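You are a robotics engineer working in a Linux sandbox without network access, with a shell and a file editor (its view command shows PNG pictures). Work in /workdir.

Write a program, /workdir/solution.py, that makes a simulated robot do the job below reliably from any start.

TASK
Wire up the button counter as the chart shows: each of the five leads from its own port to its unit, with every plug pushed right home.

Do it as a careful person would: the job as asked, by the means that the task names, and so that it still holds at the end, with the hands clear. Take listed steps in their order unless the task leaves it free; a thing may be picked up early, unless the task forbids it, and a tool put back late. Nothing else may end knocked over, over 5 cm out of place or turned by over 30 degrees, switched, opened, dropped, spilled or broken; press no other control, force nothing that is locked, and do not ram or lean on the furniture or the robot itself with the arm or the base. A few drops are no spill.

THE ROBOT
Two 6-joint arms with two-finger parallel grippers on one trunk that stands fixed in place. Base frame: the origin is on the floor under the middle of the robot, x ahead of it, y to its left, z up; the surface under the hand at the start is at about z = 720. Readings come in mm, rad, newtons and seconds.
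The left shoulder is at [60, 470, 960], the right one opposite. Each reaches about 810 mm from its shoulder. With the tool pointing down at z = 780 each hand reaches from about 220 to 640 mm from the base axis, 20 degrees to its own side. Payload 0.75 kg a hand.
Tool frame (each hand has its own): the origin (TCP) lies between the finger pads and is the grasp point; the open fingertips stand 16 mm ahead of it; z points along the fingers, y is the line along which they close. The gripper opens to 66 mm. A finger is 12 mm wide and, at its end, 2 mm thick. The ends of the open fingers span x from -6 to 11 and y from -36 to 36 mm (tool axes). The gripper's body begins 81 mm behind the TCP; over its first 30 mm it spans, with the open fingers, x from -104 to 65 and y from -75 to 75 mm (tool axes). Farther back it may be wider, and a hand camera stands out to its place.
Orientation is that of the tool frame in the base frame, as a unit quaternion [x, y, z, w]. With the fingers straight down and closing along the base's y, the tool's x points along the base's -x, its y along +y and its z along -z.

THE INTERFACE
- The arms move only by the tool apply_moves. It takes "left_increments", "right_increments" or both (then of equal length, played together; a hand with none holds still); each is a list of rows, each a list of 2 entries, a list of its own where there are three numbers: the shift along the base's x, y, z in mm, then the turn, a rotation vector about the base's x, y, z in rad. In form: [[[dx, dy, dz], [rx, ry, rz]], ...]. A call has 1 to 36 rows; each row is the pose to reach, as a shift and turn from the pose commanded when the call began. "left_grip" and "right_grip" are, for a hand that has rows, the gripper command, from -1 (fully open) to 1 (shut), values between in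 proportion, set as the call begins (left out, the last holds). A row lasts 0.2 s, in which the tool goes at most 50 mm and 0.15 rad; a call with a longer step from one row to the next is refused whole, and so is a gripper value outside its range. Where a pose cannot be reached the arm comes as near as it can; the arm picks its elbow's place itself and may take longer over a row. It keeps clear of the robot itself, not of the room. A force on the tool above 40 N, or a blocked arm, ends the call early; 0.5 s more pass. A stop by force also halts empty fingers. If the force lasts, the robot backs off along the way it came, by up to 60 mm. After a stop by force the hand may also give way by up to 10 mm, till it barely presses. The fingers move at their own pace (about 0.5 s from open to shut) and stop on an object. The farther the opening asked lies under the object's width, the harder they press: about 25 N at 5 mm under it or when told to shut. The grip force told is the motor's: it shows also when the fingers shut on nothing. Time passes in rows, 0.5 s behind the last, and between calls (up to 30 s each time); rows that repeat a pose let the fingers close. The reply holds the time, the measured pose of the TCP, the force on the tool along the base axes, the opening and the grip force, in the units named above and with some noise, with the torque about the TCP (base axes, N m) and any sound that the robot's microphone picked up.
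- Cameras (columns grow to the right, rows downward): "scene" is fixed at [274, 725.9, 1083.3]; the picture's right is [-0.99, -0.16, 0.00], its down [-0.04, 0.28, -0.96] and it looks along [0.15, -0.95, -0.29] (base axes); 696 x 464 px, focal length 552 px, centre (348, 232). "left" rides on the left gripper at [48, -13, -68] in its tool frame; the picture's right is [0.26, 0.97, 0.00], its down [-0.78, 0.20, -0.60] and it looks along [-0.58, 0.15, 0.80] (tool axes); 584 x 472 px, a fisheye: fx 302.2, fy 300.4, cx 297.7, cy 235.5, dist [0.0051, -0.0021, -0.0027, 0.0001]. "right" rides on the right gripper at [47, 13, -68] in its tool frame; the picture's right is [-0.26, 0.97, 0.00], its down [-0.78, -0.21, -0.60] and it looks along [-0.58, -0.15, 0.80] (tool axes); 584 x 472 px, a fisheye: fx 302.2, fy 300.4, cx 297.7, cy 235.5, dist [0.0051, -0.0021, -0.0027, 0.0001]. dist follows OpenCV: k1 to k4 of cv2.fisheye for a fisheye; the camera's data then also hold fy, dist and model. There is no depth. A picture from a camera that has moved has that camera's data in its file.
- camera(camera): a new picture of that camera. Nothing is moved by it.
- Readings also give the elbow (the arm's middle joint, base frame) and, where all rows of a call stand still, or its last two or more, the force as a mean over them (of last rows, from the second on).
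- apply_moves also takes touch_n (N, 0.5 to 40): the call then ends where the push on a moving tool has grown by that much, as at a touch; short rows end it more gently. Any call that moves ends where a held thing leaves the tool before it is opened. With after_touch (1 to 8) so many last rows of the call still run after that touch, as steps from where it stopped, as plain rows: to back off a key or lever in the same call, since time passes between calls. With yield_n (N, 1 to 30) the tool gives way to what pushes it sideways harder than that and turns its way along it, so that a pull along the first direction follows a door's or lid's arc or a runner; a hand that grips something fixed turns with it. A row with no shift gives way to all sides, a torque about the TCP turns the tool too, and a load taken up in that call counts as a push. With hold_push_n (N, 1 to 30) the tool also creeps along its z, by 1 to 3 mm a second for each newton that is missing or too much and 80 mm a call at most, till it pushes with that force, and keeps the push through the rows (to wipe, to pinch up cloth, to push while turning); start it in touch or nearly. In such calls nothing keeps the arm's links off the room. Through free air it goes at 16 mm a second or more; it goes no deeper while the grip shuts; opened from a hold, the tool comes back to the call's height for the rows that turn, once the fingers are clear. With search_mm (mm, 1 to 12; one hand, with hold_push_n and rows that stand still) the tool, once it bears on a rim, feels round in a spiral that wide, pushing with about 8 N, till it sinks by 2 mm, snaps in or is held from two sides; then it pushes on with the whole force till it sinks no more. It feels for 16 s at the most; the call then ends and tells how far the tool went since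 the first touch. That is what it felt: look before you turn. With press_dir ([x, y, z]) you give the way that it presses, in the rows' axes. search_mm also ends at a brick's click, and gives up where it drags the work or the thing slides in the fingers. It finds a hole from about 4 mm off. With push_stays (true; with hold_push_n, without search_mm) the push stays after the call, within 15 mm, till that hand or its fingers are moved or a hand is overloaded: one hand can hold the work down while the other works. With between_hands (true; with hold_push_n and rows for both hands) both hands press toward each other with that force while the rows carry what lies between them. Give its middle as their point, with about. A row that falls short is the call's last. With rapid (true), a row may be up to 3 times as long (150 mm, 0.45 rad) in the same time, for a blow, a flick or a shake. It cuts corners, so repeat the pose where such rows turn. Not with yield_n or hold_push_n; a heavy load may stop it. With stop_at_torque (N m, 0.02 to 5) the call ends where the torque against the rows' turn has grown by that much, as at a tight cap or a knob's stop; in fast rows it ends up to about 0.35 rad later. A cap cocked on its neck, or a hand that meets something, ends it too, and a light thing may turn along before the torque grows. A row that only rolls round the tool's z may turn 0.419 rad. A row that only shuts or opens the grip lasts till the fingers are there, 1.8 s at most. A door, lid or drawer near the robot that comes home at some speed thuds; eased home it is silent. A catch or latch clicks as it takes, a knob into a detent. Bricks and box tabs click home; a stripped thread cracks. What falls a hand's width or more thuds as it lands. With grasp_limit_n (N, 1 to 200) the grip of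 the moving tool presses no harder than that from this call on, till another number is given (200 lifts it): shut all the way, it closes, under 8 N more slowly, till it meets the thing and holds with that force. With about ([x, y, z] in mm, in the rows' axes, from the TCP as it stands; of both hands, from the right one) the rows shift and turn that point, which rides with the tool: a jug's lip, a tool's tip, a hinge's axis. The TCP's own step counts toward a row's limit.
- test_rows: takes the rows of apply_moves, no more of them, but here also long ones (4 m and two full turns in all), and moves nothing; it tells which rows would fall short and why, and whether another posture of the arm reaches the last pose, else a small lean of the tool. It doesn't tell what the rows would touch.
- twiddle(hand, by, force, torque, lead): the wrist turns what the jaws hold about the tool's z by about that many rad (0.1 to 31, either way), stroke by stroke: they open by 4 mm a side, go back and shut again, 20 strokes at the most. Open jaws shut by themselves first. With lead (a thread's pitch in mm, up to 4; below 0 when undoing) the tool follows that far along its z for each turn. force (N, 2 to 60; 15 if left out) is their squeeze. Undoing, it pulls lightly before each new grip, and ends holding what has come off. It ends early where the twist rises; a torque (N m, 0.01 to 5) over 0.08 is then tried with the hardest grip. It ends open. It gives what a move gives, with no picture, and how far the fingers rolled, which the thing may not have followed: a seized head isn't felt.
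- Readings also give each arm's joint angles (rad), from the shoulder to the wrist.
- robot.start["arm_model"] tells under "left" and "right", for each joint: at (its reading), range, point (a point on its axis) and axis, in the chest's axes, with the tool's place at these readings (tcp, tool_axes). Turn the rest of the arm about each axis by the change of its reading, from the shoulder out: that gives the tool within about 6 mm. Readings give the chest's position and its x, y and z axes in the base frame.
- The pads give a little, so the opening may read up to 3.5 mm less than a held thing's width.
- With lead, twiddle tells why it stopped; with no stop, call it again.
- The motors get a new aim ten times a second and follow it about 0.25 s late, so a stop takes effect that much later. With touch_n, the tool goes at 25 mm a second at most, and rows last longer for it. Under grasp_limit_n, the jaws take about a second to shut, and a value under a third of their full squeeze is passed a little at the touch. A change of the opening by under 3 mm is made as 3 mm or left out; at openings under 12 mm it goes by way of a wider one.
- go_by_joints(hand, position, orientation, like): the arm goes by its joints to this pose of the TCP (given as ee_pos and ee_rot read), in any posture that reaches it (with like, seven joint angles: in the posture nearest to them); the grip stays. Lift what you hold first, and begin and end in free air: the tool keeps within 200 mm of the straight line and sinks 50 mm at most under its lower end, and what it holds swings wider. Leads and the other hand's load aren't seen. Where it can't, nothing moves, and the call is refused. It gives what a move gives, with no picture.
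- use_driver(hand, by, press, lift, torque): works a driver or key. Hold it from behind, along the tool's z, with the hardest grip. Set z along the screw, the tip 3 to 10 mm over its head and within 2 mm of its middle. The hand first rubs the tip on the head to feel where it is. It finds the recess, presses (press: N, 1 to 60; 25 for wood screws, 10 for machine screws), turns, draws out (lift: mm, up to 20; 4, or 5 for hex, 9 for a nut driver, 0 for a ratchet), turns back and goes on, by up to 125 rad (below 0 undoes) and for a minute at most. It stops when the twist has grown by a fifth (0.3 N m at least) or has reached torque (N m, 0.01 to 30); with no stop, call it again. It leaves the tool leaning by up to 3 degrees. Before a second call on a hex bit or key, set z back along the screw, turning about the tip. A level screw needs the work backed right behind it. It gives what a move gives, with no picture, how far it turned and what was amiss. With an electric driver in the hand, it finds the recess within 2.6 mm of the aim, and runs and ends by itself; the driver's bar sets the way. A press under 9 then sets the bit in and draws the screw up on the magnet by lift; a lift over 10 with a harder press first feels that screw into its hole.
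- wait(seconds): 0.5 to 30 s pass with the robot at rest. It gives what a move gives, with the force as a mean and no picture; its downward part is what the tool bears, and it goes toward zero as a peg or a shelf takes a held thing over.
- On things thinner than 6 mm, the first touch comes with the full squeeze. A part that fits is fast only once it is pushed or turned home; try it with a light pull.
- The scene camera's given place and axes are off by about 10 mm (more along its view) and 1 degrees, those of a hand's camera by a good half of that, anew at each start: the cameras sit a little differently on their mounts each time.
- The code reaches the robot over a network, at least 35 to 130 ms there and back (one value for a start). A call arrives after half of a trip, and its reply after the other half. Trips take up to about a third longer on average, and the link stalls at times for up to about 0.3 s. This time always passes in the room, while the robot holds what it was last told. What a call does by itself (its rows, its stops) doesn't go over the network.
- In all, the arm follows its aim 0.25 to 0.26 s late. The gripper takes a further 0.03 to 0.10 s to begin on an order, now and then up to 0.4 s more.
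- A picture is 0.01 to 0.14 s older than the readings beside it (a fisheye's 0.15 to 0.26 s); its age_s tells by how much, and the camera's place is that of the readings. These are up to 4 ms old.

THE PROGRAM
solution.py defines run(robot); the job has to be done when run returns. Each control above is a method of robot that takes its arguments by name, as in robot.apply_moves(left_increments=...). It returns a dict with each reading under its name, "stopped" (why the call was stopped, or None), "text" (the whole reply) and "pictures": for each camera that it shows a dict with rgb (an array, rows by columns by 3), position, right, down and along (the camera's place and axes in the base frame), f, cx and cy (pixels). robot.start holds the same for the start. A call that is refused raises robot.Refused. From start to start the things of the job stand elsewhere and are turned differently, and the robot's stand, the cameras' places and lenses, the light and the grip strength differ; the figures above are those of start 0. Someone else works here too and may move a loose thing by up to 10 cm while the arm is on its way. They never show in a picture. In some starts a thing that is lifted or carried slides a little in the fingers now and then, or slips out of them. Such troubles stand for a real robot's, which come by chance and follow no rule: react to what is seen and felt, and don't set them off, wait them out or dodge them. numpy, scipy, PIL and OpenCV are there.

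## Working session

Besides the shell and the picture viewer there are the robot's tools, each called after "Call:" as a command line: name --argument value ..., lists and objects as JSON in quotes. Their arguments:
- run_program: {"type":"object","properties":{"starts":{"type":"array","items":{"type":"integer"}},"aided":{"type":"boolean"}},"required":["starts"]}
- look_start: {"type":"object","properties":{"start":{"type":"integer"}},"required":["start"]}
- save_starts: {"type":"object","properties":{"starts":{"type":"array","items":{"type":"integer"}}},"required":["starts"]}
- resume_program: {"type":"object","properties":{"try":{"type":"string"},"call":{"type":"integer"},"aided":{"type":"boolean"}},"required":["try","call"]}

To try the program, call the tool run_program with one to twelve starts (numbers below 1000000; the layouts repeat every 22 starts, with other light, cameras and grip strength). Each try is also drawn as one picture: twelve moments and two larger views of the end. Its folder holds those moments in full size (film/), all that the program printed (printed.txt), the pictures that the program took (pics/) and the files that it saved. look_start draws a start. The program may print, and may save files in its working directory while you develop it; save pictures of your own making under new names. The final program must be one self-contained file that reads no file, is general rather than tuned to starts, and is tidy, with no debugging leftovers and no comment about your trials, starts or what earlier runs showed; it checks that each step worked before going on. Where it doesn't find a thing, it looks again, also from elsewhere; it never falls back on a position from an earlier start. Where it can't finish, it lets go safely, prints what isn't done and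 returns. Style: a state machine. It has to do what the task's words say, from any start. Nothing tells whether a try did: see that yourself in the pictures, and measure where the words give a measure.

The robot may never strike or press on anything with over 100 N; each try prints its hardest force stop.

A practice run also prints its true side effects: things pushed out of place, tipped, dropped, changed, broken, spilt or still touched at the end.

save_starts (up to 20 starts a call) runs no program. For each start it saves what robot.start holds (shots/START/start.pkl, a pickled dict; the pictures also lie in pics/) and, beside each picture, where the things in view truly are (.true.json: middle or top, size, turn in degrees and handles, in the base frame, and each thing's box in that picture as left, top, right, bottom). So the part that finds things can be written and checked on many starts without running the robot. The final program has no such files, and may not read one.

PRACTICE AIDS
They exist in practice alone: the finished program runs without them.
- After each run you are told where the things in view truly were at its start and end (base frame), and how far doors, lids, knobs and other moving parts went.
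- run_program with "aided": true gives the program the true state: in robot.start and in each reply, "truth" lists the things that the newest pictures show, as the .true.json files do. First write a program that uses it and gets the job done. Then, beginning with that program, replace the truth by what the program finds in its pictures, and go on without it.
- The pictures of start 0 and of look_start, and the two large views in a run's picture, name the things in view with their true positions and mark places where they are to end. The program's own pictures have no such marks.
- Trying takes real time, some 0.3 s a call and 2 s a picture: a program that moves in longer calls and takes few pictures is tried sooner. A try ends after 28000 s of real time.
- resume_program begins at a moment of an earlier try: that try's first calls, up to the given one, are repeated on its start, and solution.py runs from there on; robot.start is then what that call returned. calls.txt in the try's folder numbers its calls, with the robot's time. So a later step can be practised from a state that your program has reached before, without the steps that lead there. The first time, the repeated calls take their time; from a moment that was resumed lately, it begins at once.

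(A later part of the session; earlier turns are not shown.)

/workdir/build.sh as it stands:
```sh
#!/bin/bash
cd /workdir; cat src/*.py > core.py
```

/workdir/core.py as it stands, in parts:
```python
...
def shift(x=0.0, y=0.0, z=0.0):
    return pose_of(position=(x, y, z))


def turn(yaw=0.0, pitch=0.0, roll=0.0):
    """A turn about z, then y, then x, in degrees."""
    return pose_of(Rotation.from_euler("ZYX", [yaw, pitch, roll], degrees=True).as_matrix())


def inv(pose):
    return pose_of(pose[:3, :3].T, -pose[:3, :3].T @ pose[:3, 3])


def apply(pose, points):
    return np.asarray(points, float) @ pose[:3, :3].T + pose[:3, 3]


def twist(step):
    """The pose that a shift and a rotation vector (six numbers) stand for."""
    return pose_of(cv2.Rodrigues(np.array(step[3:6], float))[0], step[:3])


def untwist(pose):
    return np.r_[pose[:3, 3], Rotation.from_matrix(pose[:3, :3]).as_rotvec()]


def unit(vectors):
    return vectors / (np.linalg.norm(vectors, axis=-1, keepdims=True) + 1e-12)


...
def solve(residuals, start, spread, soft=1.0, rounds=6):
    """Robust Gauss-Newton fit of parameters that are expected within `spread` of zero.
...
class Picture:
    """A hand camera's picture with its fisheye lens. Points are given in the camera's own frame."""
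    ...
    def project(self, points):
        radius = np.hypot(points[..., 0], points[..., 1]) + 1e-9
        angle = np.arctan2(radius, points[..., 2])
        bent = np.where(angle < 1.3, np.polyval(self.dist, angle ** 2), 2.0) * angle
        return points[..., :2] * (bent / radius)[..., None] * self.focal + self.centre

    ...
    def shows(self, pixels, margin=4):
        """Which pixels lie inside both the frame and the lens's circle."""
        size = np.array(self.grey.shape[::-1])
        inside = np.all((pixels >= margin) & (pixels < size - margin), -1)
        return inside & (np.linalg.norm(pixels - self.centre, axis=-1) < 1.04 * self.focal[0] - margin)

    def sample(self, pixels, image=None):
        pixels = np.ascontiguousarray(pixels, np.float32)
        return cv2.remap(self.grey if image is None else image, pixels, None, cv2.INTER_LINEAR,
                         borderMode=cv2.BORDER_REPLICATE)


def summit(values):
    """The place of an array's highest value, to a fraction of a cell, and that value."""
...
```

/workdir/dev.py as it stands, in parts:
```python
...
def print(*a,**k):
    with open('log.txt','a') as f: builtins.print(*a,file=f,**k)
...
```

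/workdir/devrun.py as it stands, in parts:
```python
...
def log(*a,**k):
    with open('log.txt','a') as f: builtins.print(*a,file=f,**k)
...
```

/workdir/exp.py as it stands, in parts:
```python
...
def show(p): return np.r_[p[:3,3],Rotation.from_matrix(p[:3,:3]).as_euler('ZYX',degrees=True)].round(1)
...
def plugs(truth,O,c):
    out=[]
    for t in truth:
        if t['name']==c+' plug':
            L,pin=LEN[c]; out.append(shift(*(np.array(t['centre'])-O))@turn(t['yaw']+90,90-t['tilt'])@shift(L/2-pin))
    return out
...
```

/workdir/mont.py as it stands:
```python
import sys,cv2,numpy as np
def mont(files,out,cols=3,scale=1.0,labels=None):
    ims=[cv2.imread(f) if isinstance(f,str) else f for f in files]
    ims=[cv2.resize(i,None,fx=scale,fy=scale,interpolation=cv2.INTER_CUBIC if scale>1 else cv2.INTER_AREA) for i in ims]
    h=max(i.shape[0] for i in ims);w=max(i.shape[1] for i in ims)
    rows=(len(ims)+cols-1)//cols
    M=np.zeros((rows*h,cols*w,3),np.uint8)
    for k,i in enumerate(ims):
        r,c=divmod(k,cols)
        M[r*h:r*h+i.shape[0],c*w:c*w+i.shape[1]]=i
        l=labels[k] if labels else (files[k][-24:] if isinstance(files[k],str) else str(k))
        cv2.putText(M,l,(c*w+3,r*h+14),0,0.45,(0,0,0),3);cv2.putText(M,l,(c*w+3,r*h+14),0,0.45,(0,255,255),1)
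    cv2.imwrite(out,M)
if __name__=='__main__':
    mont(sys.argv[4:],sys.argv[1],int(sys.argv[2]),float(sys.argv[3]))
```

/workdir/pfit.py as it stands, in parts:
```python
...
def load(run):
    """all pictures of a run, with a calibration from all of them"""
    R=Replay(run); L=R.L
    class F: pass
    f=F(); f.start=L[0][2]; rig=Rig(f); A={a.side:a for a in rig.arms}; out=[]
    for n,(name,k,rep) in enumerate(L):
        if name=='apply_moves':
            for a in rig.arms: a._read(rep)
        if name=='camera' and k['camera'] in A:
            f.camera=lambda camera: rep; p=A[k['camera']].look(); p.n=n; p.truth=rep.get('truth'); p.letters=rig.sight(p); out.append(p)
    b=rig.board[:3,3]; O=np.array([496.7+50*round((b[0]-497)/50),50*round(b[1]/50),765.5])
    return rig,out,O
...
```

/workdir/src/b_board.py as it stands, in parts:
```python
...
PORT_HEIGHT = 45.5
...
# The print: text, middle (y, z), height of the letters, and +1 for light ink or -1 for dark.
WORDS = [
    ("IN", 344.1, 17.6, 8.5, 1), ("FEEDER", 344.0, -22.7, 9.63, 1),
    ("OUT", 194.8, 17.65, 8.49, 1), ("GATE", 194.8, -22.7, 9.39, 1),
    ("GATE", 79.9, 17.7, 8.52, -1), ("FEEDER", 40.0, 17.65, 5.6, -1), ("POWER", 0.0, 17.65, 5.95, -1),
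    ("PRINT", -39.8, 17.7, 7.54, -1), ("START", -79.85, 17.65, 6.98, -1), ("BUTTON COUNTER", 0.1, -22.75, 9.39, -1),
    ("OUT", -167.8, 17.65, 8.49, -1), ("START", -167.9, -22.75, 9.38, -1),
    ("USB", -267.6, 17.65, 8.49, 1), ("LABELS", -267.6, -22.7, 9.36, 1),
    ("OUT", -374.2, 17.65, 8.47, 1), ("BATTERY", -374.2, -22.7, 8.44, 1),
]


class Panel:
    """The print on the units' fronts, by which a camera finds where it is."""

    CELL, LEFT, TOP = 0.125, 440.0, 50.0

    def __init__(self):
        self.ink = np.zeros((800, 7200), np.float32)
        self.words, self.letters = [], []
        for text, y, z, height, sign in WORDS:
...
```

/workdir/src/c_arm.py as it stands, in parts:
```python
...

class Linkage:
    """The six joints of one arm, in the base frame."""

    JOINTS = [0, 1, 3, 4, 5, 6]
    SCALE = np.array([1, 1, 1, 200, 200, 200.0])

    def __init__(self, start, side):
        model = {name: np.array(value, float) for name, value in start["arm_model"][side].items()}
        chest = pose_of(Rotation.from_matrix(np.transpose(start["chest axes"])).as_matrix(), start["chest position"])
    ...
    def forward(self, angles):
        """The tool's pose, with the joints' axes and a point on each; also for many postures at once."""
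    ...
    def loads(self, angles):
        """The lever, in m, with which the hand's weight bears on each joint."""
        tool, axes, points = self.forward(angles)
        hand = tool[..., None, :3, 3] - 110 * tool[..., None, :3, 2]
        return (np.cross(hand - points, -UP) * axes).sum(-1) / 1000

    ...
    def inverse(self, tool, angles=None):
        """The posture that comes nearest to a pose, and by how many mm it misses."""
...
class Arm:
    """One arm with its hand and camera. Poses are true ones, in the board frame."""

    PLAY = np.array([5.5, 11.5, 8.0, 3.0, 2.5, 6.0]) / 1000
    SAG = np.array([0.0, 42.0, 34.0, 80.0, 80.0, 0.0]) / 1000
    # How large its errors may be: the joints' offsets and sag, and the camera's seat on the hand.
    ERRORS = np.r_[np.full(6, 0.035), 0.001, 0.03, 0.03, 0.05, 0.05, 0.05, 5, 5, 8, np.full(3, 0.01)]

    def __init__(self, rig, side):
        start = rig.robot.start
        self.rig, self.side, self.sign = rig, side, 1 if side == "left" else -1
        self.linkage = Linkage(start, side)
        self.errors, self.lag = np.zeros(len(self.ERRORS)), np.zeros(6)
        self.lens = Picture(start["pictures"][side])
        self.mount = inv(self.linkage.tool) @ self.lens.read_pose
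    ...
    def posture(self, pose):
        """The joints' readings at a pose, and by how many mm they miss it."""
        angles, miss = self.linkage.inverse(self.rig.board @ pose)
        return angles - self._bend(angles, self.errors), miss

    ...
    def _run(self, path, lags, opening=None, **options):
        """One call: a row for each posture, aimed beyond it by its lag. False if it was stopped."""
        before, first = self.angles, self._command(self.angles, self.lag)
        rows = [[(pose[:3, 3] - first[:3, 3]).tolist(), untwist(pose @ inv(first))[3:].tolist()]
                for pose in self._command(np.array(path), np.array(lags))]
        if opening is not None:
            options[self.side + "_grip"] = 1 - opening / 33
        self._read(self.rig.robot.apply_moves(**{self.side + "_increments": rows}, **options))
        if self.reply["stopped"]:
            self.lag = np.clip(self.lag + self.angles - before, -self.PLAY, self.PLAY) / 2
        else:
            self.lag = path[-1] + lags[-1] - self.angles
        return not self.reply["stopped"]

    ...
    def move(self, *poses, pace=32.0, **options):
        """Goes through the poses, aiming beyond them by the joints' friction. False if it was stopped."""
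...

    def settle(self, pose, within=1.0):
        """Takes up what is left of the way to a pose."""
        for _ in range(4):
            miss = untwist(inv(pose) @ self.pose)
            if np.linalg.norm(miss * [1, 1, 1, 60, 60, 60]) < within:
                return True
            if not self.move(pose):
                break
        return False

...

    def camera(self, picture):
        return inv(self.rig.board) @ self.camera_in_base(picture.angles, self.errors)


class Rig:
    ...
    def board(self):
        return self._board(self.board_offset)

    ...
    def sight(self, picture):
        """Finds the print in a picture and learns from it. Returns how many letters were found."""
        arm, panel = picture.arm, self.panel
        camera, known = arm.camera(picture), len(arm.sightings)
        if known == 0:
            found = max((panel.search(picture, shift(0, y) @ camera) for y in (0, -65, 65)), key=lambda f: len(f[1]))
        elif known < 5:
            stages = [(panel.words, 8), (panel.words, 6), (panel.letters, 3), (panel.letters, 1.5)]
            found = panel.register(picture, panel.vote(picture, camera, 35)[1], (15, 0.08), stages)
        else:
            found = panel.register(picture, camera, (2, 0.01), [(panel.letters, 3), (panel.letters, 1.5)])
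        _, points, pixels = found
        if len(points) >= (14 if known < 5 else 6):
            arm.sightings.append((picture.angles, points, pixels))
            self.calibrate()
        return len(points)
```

```bash
cd /workdir && cp -r src tmp/src_old && python3 - <<'E'
import pickle
L=pickle.load(open('runs/015_start17/log.pkl','rb')); print(repr(L[112][2]['heard']), repr(L[111][2].get('heard')))
s=open('src/b_board.py').read()
i=s.index('WORDS = ['); j=s.index('class Panel')
s=s[:i]+'''WORDS = [
    ("IN", 344.9, 17.6, 8.5, 1), ("FEEDER", 344.8, -22.7, 9.63, 1),
    ("OUT", 195.1, 17.65, 8.49, 1), ("GATE", 195.1, -22.7, 9.39, 1),
    ("GATE", 80.0, 17.7, 8.52, -1), ("FEEDER", 40.0, 17.65, 5.6, -1), ("POWER", 0.0, 17.65, 5.95, -1),
    ("PRINT", -39.9, 17.7, 7.54, -1), ("START", -80.0, 17.65, 6.98, -1), ("BUTTON COUNTER", 0.1, -22.75, 9.39, -1),
    ("OUT", -168.1, 17.65, 8.49, -1), ("START", -168.2, -22.75, 9.38, -1),
    ("USB", -268.1, 17.65, 8.49, 1), ("LABELS", -268.1, -22.7, 9.36, 1),
    ("OUT", -374.9, 17.65, 8.47, 1), ("BATTERY", -374.9, -22.7, 8.44, 1),
]

# What the hand has to keep clear of: the range in x and y and the top of the board, the units,
# the things that stand on them, the chart, and the sieve and spools beside the board.
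OBSTACLES = np.array([
    [-9, 200, -420, 415, -33], [0, 200, -408, 400, 32], [25, 200, -310, -140, 65], [25, 200, 150, 400, 90],
    [8, 200, 285, 403, 90], [135, 300, -200, 200, 300], [-300, 0, 430, 600, -10], [-300, 100, 580, 900, 100],
])


'''+s[j:]
open('src/b_board.py','w').write(s)

s=open('src/c_arm.py').read()
s=s.replace('''class Linkage:''','''def loft(*sections):
    """Points that fill a solid of rectangular sections, each given as z and its ranges in x and y."""
    shares = np.linspace(0, 1, 4)
    layers = np.vstack([np.linspace(a, b, 4) for a, b in zip(sections, sections[1:])])
    return np.array([[x0 + u * (x1 - x0), y0 + v * (y1 - y0), z]
                     for z, x0, x1, y0, y1 in layers for u in shares for v in shares])


FINGER = loft((17.7, -1.3, 9, 0, 2.8), (-16, -13, 15.3, 0, 17), (-40, -27, 32, 0, 33), (-72, -27, 32, 0, 33))
PALM = np.vstack([loft((-72, -22, 22, -78, 78), (-100, -22, 22, -78, 78)),
                  loft((-50, 30, 65, -35, 35), (-100, 30, 65, -35, 35)),
                  loft((-97, -115, 0, -28, 28), (-138, -115, 0, -28, 28))])


def fingers(opening):
    """Points of both fingers in the tool frame."""
    return [(FINGER + [0, opening / 2, 0]) * [1, side, 1] for side in (1, -1)]


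def collides(tool, opening):
    """Whether the hand at this pose comes too near an obstacle."""
    shape = np.vstack(fingers(opening) + [PALM])
    margin = (1.5 + 0.04 * (18 - shape[:, 2]))[:, None]
    x, y, z = apply(tool, shape).T[..., None]
    x0, x1, y0, y1, top = OBSTACLES.T
    return bool(((x > x0 - margin) & (x < x1) & (y > y0 - margin) & (y < y1 + margin) & (z < top + margin)).any())


class Linkage:''')
s=s.replace('''    SAG = np.array([0.0, 42.0, 34.0, 80.0, 80.0, 0.0]) / 1000
''','''    SAG = np.array([0.0, 42.0, 34.0, 80.0, 80.0, 0.0]) / 1000
    STIFFNESS = np.array([75.0, 200, 200, 60, 80, 40])
''')
s=s.replace('''        if self.reply["stopped"]:
            self.lag = np.clip''','''        if "measured" in (self.reply["stopped"] or ""):
            self.lag = self.SAG * self.linkage.loads(self.angles)
        elif self.reply["stopped"]:
            self.lag = np.clip''')
i=s.index('    def settle'); j=s.index('    def camera(self')
s=s[:i]+'''    def travel(self, pose, height=70.0, **options):
        """Goes up, over and down to a pose. False if it didn't get there."""
        ends = [self.pose, pose]
        if np.linalg.norm(untwist(inv(pose) @ self.pose) * [1, 1, 1, 100, 100, 100]) < 50:
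            ends = []
        self.move(*[shift(z=height - end[2, 3]) @ end for end in ends if end[2, 3] < height - 5], pose,
                  pace=42, **options)
        return np.linalg.norm(self.pose[:3, 3] - pose[:3, 3]) < 12

    def press(self, pose, point, force, lag):
        """Pushes with a force along the board's x at a point, by winding up each joint for its share of it."""
        angles = self.posture(pose)[0]
        _, axes, points = self.linkage.forward(angles)
        levers = np.cross(axes, apply(self.rig.board, point) - points) @ self.rig.board[:3, 0] / 1000
        start, end = np.array([self.angles, self.lag]), np.array([angles, lag + force * levers / self.STIFFNESS])
        rows = 2 + int(np.abs((end - start).sum(0)).max() / 0.04)
        return self._run(*np.array([*np.linspace(start, end, rows + 1)[1:], end]).swapaxes(0, 1))

    def grip(self, opening):
        """Moves the fingers alone."""
        return self._run([self.angles] * 3, [self.lag] * 3, opening)

    def look(self):
        """A picture, which also knows the posture it was taken in and where the fingers leave it free."""
        picture = Picture(self.rig.robot.camera(camera=self.side)["pictures"][self.side])
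        picture.angles = self.linkage.inverse(picture.read_pose @ inv(self.mount), self.angles)[0]
        picture.arm, picture.free = self, np.ones_like(picture.grey)
        for finger in fingers(self.width):
            pixels = picture.project(apply(inv(self.seat), finger[finger[:, 2] > -41]))
            cv2.fillConvexPoly(picture.free, cv2.convexHull(pixels.astype(np.int32)), 0)
        picture.free[330:] = 0
        picture.free = cv2.erode(picture.free, np.ones((11, 11)))
        return picture

'''+s[j:]
s=s.replace("if len(points) >= (14 if known < 5 else 6):","if len(points) >= (12 if known < 5 else 3):")
open('src/c_arm.py','w').write(s)
E
cat > src/d_plugs.py <<'E'


# ---------------------------------------------------------------- the leads
# Plug frame: the origin is the middle of the body's front, where the pin starts; x runs along the pin.

BODY_LENGTH, BODY_HEIGHT, BODY_ROUNDING = 31.7, 12.0, 2.4
BODY_MIDDLE = shift(-BODY_LENGTH / 2)
LYING = BODY_HEIGHT / 2 - PORT_HEIGHT


class Port(NamedTuple):
    name: str
    y: float


class Lead(NamedTuple):
    colour: str
    hue: tuple
    width: float
    pin: float
    keyed: bool
    length: float
    ports: tuple


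# The wiring as the chart gives it: each lead's two sockets, left one first, with their places along the fronts.
LEADS = [
    Lead("blue", (-0.44, -0.12, 0.56), 12.9, 14, False, 330, (Port("light gate", 195.1), Port("GATE", 80.0))),
    Lead("red", (0.70, -0.32, -0.38), 12.9, 30, False, 480, (Port("bowl feeder", 344.8), Port("FEEDER", 40.0))),
    Lead("black", (), 12.6, 10, False, 560, (Port("POWER", 0.0), Port("battery", -374.9))),
    Lead("green", (-0.29, 0.44, -0.16), 16.8, 9, True, 440, (Port("PRINT", -40.0), Port("label printer", -268.1))),
    Lead("yellow", (0.44, 0.22, -0.66), 12.9, 14, False, 300, (Port("START", -80.0), Port("start key", -168.1))),
]


def tint(picture, lead):
    """How much each pixel looks like a lead's colour, from 0 to 1."""
    if lead not in picture.tints:
        pixels = picture.rgb[::4, ::4].reshape(-1, 3)
        greyish = pixels[np.ptp(pixels, axis=1) < 0.3 * pixels.max(1)]
        bright = greyish[greyish.sum(1) > np.percentile(greyish.sum(1), 70)]
        light = picture.rgb / np.median(bright, axis=0)
        if lead.hue:
            grey = light.mean(2, keepdims=True)
            chroma, hue = (light - grey) / (grey + 0.05) / np.linalg.norm(lead.hue), unit(np.array(lead.hue))
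            along = chroma @ hue
            likeness = (along - 1.6 * np.linalg.norm(chroma - along[..., None] * hue, axis=2) - 0.2) / 0.35
        else:
            around = cv2.blur(cv2.dilate(light.min(2), np.ones((41, 41))), (21, 21))
            likeness = np.minimum((0.6 - light.max(2) / np.clip(around, 0.4, 1.1)) / 0.2,
                                  (0.14 - np.ptp(light, axis=2)) / 0.05)
        picture.tints[lead] = np.clip(likeness, 0, 1).astype(np.float32)
    return picture.tints[lead]


def outline(lead, eye, held):
    """Points on a plug's outline as seen from `eye`, with the outward direction at each."""
    half = np.array([BODY_LENGTH, lead.width, BODY_HEIGHT]) / 2 - BODY_ROUNDING
    middle = BODY_MIDDLE[:3, 3]
    seen_from, points, normals = eye - middle, [], []
    for along, i, j in ((0, 1, 2), (1, 2, 0), (2, 0, 1)):
        for side_i, side_j in ((-1, -1), (-1, 1), (1, -1), (1, 1)):
            if (side_i * seen_from[i] > half[i]) == (side_j * seen_from[j] > half[j]):
                continue
            corner = np.roll([0, side_i, side_j], along) * half
            shares = np.linspace(-0.9, 0.9, 12 if along == 0 else 6)
            if along == 0 and held and side_i * seen_from[1] > 0:
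                shares = np.linspace(-1, -0.7, 4)
            if along == 1 and side_j < 0 and side_i < 0:
                shares = np.array([-1, -0.9, 0.9, 1])
            normal = unit(np.cross(np.eye(3)[along], corner - seen_from))
            normal *= np.sign(normal @ corner)
            points.append(middle + corner + np.outer(shares, np.eye(3)[along] * half) + BODY_ROUNDING * normal)
            normals.append(np.tile(normal, (len(shares), 1)))
    back = np.linspace(5, 9.5, 4)[:, None]
    for normal in unit(np.cross([[1, 0, 0], [-1, 0, 0]], eye)):
        points.append((BODY_LENGTH + back) * [-1, 0, 0] + normal * (4.15 - 0.145 * back))
        normals.append(np.tile(normal, (len(back), 1)))
    return np.vstack(points), np.vstack(normals)


def find_edges(picture, lead, view, points, normals, reach):
    """Seeks the rim of a lead's colour across an outline. Returns pixels, outward directions and which were found."""
    seen = apply(view, points)
    pixels = picture.project(seen)
    along = np.cross(seen, normals @ view[:3, :3].T)
    along = unit(picture.project(seen + 0.2 * unit(along)) - pixels)
    outward = along[:, ::-1] * [-1, 1]
    outward *= np.sign(((picture.project(apply(view, points + 0.2 * normals)) - pixels) * outward).sum(1))[:, None]
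    line = pixels[:, None] + np.arange(-reach - 3, reach + 3.1, 0.5)[:, None] * outward[:, None]
    colour = sum(picture.sample(line + k * along[:, None], picture.rgb) for k in (-1, 0, 1)) / 3
    likeness, grey = picture.sample(line, tint(picture, lead)), colour.mean(2)
    if lead.hue:
        falls = np.clip(2 * (likeness[:, :-12] - likeness[:, 12:]) - 0.4, 0, 1)
    else:
        falls = likeness[:, :-12] * np.clip((grey[:, 12:] - grey[:, :-12]) / (grey[:, :-12] + 10), 0, 1)
    peaks = [summit(row) for row in np.linalg.norm(colour[:, 8:-4] - colour[:, 4:-8], axis=2) * falls]
    offset = np.array([place[0] / 2 - reach for place, _ in peaks])
    found = (np.array([height for _, height in peaks]) > 10) & (np.abs(offset) < reach) & picture.shows(pixels)
    return pixels + offset[:, None] * outward, outward, found


def fit_plug(picture, camera, lead, guess, spread, held=False):
    """Fits a plug's outline in a picture, starting from a guess that is off by about `spread` (mm, degrees).

    Returns its pose, in the frame of `camera` and `guess`, and the share of its outline that was seen there.
    The seventh parameter of the fit is by how many pixels the lens's blur moves all edges outward.
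    """
    step, spread = np.zeros(7), np.r_[spread[:3], np.radians(spread[3:]), 0.2]

    def plug(x):
        return guess @ BODY_MIDDLE @ twist(x) @ inv(BODY_MIDDLE)

    scale = picture.focal[0] / np.linalg.norm((inv(camera) @ guess @ BODY_MIDDLE)[:3, 3])
    for reach in np.maximum(np.round(np.array([5, 3.5, 2, 1, 0.6]) * scale), 2):
        view = inv(camera) @ plug(step)
        points, normals = outline(lead, inv(view)[:3, 3], held)
        pixels, outward, found = find_edges(picture, lead, view, points, normals, reach)
        if found.sum() < 8:
            return guess, 0.0
        noise = max(0.8, 0.2 * reach)

        def residuals(x):
            misses = picture.project(apply(inv(camera) @ plug(x), points)) - pixels
            return ((misses * outward).sum(1)[found] + x[6]) / noise

        step, _, misfit = solve(residuals, step, spread, soft=1.0, rounds=3)
    return plug(step), float((misfit * noise < 0.9).sum() / len(points))


def plug_pattern(lead, degrees):
    """Weights that answer to a plug seen from above: its colour on body and boot, none beside or before it."""
    y, x = np.meshgrid(*[np.arange(-32, 33.0)] * 2)
    angle = np.radians(degrees)
    along, across = x * np.cos(angle) + y * np.sin(angle), np.abs(y * np.cos(angle) - x * np.sin(angle))
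    half = lead.width / 2
    parts = [((np.abs(along) < 14) & (across < half - 1), 0.75), ((along < -17) & (along > -29) & (across < 2.5), 0.25),
             ((np.abs(along) < 28) & (across > half + 2.5) & (across < half + 6), -0.6),
             ((along > 19) & (along < 26) & (across < 4), -0.3)]
    return sum(part * (weight / part.sum()) for part, weight in parts).astype(np.float32)


class Plug:
    """A loose plug as it was last seen."""

    def __init__(self, lead, pose, score):
        self.lead, self.pose, self.score = lead, pose, score
        self.middle = (pose @ BODY_MIDDLE)[:3, 3]
        self.inspected = False

    def near(self, point, within):
        return np.linalg.norm(self.middle[:2] - point[:2]) < within


class Table:
    """What the cameras have shown of the table: a map of each lead's colour in cells of 1 mm, and the loose plugs."""

    CORNER, SIZE = np.array([-400, -620]), (410, 1060)

    def __init__(self):
        self.cells = np.dstack([*(np.indices(self.SIZE) + self.CORNER[:, None, None]), np.full(self.SIZE, LYING + 1)])
        self.maps = {lead: np.zeros(self.SIZE, np.float32) for lead in LEADS}
        self.patterns = {lead: [plug_pattern(lead, degrees) for degrees in range(0, 360, 10)] for lead in LEADS}
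        self.plugs = []

    def read(self, image, points):
        """A map's values at these points."""
        cells = np.float32(points[..., 1::-1] - self.CORNER[::-1])
        return cv2.remap(image, cells.reshape(len(cells), -1, 2), None, cv2.INTER_LINEAR).reshape(cells.shape[:-1])

    def others(self, lead):
        """A map of all leads but one."""
        return np.max([self.maps[other] for other in LEADS if other is not lead], axis=0)

    def update(self, picture, camera, wanted):
        """Learns from a picture. `wanted` gives the ports that each lead has yet to be plugged into."""
        rays = self.cells - camera[:3, 3]
        pixels = picture.project(rays @ camera[:3, :3])
        visible = picture.shows(pixels) & (picture.sample(pixels, picture.free) > 0.5)
        visible &= (np.hypot(rays[..., 0], rays[..., 1]) < -1.5 * rays[..., 2]) & (self.cells[..., 0] < -5)
        for lead in LEADS:
            colour = picture.sample(pixels, tint(picture, lead)) * visible
            self.maps[lead][visible] = colour[visible]
            seated = [port for port in lead.ports if port not in wanted[lead]]
            found = list(self._find(picture, camera, lead, colour, seated)) if wanted[lead] else []
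            found.sort(key=lambda plug: -plug.score)
            found = [plug for i, plug in enumerate(found) if not any(plug.near(p.middle, 16) for p in found[:i])]
            self._merge(lead, found, len(wanted[lead]))

    def _merge(self, lead, found, count):
        """Keeps the best sightings of a lead's plugs, and forgets those whose colour has gone from their place."""
        for old in self.plugs:
            body = apply(old.pose, [[-x, 0, 0] for x in range(4, 30, 3)])
            if old.lead is lead and self.read(self.maps[lead], body).mean() > 0.3:
                if old.inspected or not any(old.near(plug.middle, 25) for plug in found):
                    found = [plug for plug in found if not old.near(plug.middle, 25)] + [old]
        found.sort(key=lambda plug: -plug.score)
        self.plugs = [plug for plug in self.plugs if plug.lead is not lead] + found[:count]

    def _find(self, picture, camera, lead, colour, seated):
        """The plugs in one picture's map of a colour, but for those that are seated in a port."""
        thick = cv2.blur(colour, (9, 9)) - 0.6 * cv2.blur(colour, (41, 41))
        padded, eye = np.pad(colour, 46), camera[:3, 3]
        for _ in range(8):
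            row, column = np.unravel_index(np.argmax(thick), thick.shape)
            if thick[row, column] < 0.4:
                break
            cv2.circle(thick, (int(column), int(row)), 18, 0, -1)
            patch = padded[row:row + 93, column:column + 93]
            place, likeness = summit(np.array([cv2.matchTemplate(patch, p, cv2.TM_CCORR) for p in self.patterns[lead]]))
            middle = np.r_[self.CORNER + [row, column] + place[1:] - 14, LYING]
            aloft = middle + (eye - middle) * LYING / (LYING - eye[2])
            if likeness < 0.5 or any(np.hypot(aloft[0] + 18, aloft[1] - port.y) < 20 for port in seated):
                continue
            guess = shift(*middle) @ turn(10 * place[0]) @ inv(BODY_MIDDLE)
            pose, share = fit_plug(picture, camera, lead, guess, [4, 4, 1.5, 6, 4, 9])
            if share > 0.5 and likeness + share > 1.2:
                yield Plug(lead, pose, likeness + share)
E
./build.sh; cat > tfind.py <<'E'
import sys; sys.path.insert(0,'/workdir')
import pfit,core,time
from exp import *
from mont import mont
def draw(p,cam,lead,P,im,k=1,held=False):
    V=inv(cam)@P; pts=core.outline(lead,inv(V)[:3,3],held)[0]
    for q in p.project(apply(V,np.vstack([pts,[[lead.pin,0,0]]]))): cv2.circle(im,(int((q[0]+.5)*k),int((q[1]+.5)*k)),1,(255,0,255),-1)
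if __name__=='__main__':
  for run in sys.argv[1:]:
    rig,pics,O=pfit.load(run); t=time.time(); E=[];tb=Table()
    for p in pics:
        cam=p.arm.camera(p); s=''; tb.plugs=[]; tb.update(p,cam,{l:l.ports for l in LEADS})
        for g in tb.plugs:
            lead,P,sh=g.lead,g.pose,g.score; T=plugs(p.truth,O,lead.colour)
            d=min([show(inv(Q)@P) for Q in T],key=lambda d:np.linalg.norm(d[:3]),default=np.ones(6)*99)
            bad=np.linalg.norm(d[:3])>5 or abs(d[3])>6
            if bad: s+=' BAD %s %s %.2f %s'%(lead.colour,show(P)[:4],sh,d)
            else: E.append(np.r_[d,sh,np.linalg.norm(cam[:3,3]-P[:3,3])]); s+=' %s%.1f'%(lead.colour[:3],sh)
        print(p.n,p.arm.side[0],s,end=' |')
    E=np.array(E); print('\n',(time.time()-t)/len(pics),len(E),E.mean(0),E.std(0))
E
sed -i 's/p.n=n; p.truth/p.n=n; p.width=p.arm.width; p.truth/' pfit.py; python3 tfind.py 012_start17 012_start9
```

```text
'snap' None
3 r  blu1.7 |5 r  |7 r  yel1.8 |9 r  blu1.9 |11 r  |13 r  gre2.0 yel1.5 |16 l  yel1.7 |18 l  gre1.8 yel1.8 |20 l  yel1.6 |22 l  yel1.7 |24 l  |26 l  BAD yellow [-36.5 158.4 -37.7  84.6] 1.33 [ 3.1  3.6  1.8  0.6  0.3 -2.4] |29 r  blu1.8 red1.9 bla1.9 gre1.9 gre1.8 |32 r  yel2.0 |35 r  yel1.7 |38 r  yel1.9 |42 r  gre1.8 |45 r  gre2.0 |48 r  gre1.9 |51 r  gre1.9 |54 r  gre1.7 |58 r  gre1.7 |61 r  BAD red [-203.6 -277.8  -39.5   87.9] 1.31 [ -31.2    0.7    0.  -179.1   -2.6    0.8] bla1.9 |64 r  red1.7 bla1.9 |67 r  bla1.8 |71 r  red1.8 bla1.6 |74 r  red1.9 bla1.5 |77 r  red1.9 bla1.7 |80 r  red1.9 bla1.9 |84 r  blu1.9 |87 r  blu1.9 |90 r  blu1.9 |93 r  |96 r  blu1.8 |
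 0.5121615984860588 40 [  0.23   0.28  -0.23  -0.23   0.2   -0.94   1.82 173.24] [ 0.66  0.81  0.65  0.93  1.61  2.59  0.12 98.27]
3 r  |5 r  blu1.5 |7 r  yel1.8 |9 r  |11 r  |13 r  |16 l  yel1.6 |18 l  blu1.5 yel1.7 |20 l  gre1.8 yel1.7 |22 l  yel1.8 |24 l  yel1.8 |26 l  blu1.9 gre1.6 yel1.3 |29 r  red1.9 bla1.9 gre1.9 yel1.7 |32 r  gre1.7 yel1.9 |35 r  yel1.9 |38 r  gre2.0 yel1.9 |42 r  gre1.8 yel1.7 |45 r  gre2.0 yel1.5 |48 r  gre1.9 |51 r  gre1.7 |54 r  gre1.9 BAD yellow [ -69.8 -207.6  -39.8   81.8] 1.40 [-31.5  -0.3  -0.3 178.8   1.4  -1.6] |58 r  bla1.7 |61 r  bla1.9 |64 r  bla1.9 |67 r  bla1.6 |70 r  |74 r  bla1.7 |77 r  bla1.6 |80 r  bla1.7 |83 r  red1.8 gre1.7 |87 r  blu1.9 |90 r  blu1.9 |93 r  blu1.9 |96 r  blu1.9 |99 r  blu1.8 |
 0.4829005377633231 42 [  0.21   0.38  -0.56   0.29   0.43  -0.32   1.77 155.29] [ 0.94  1.07  0.83  1.04  1.13  2.45  0.16 80.02]
```

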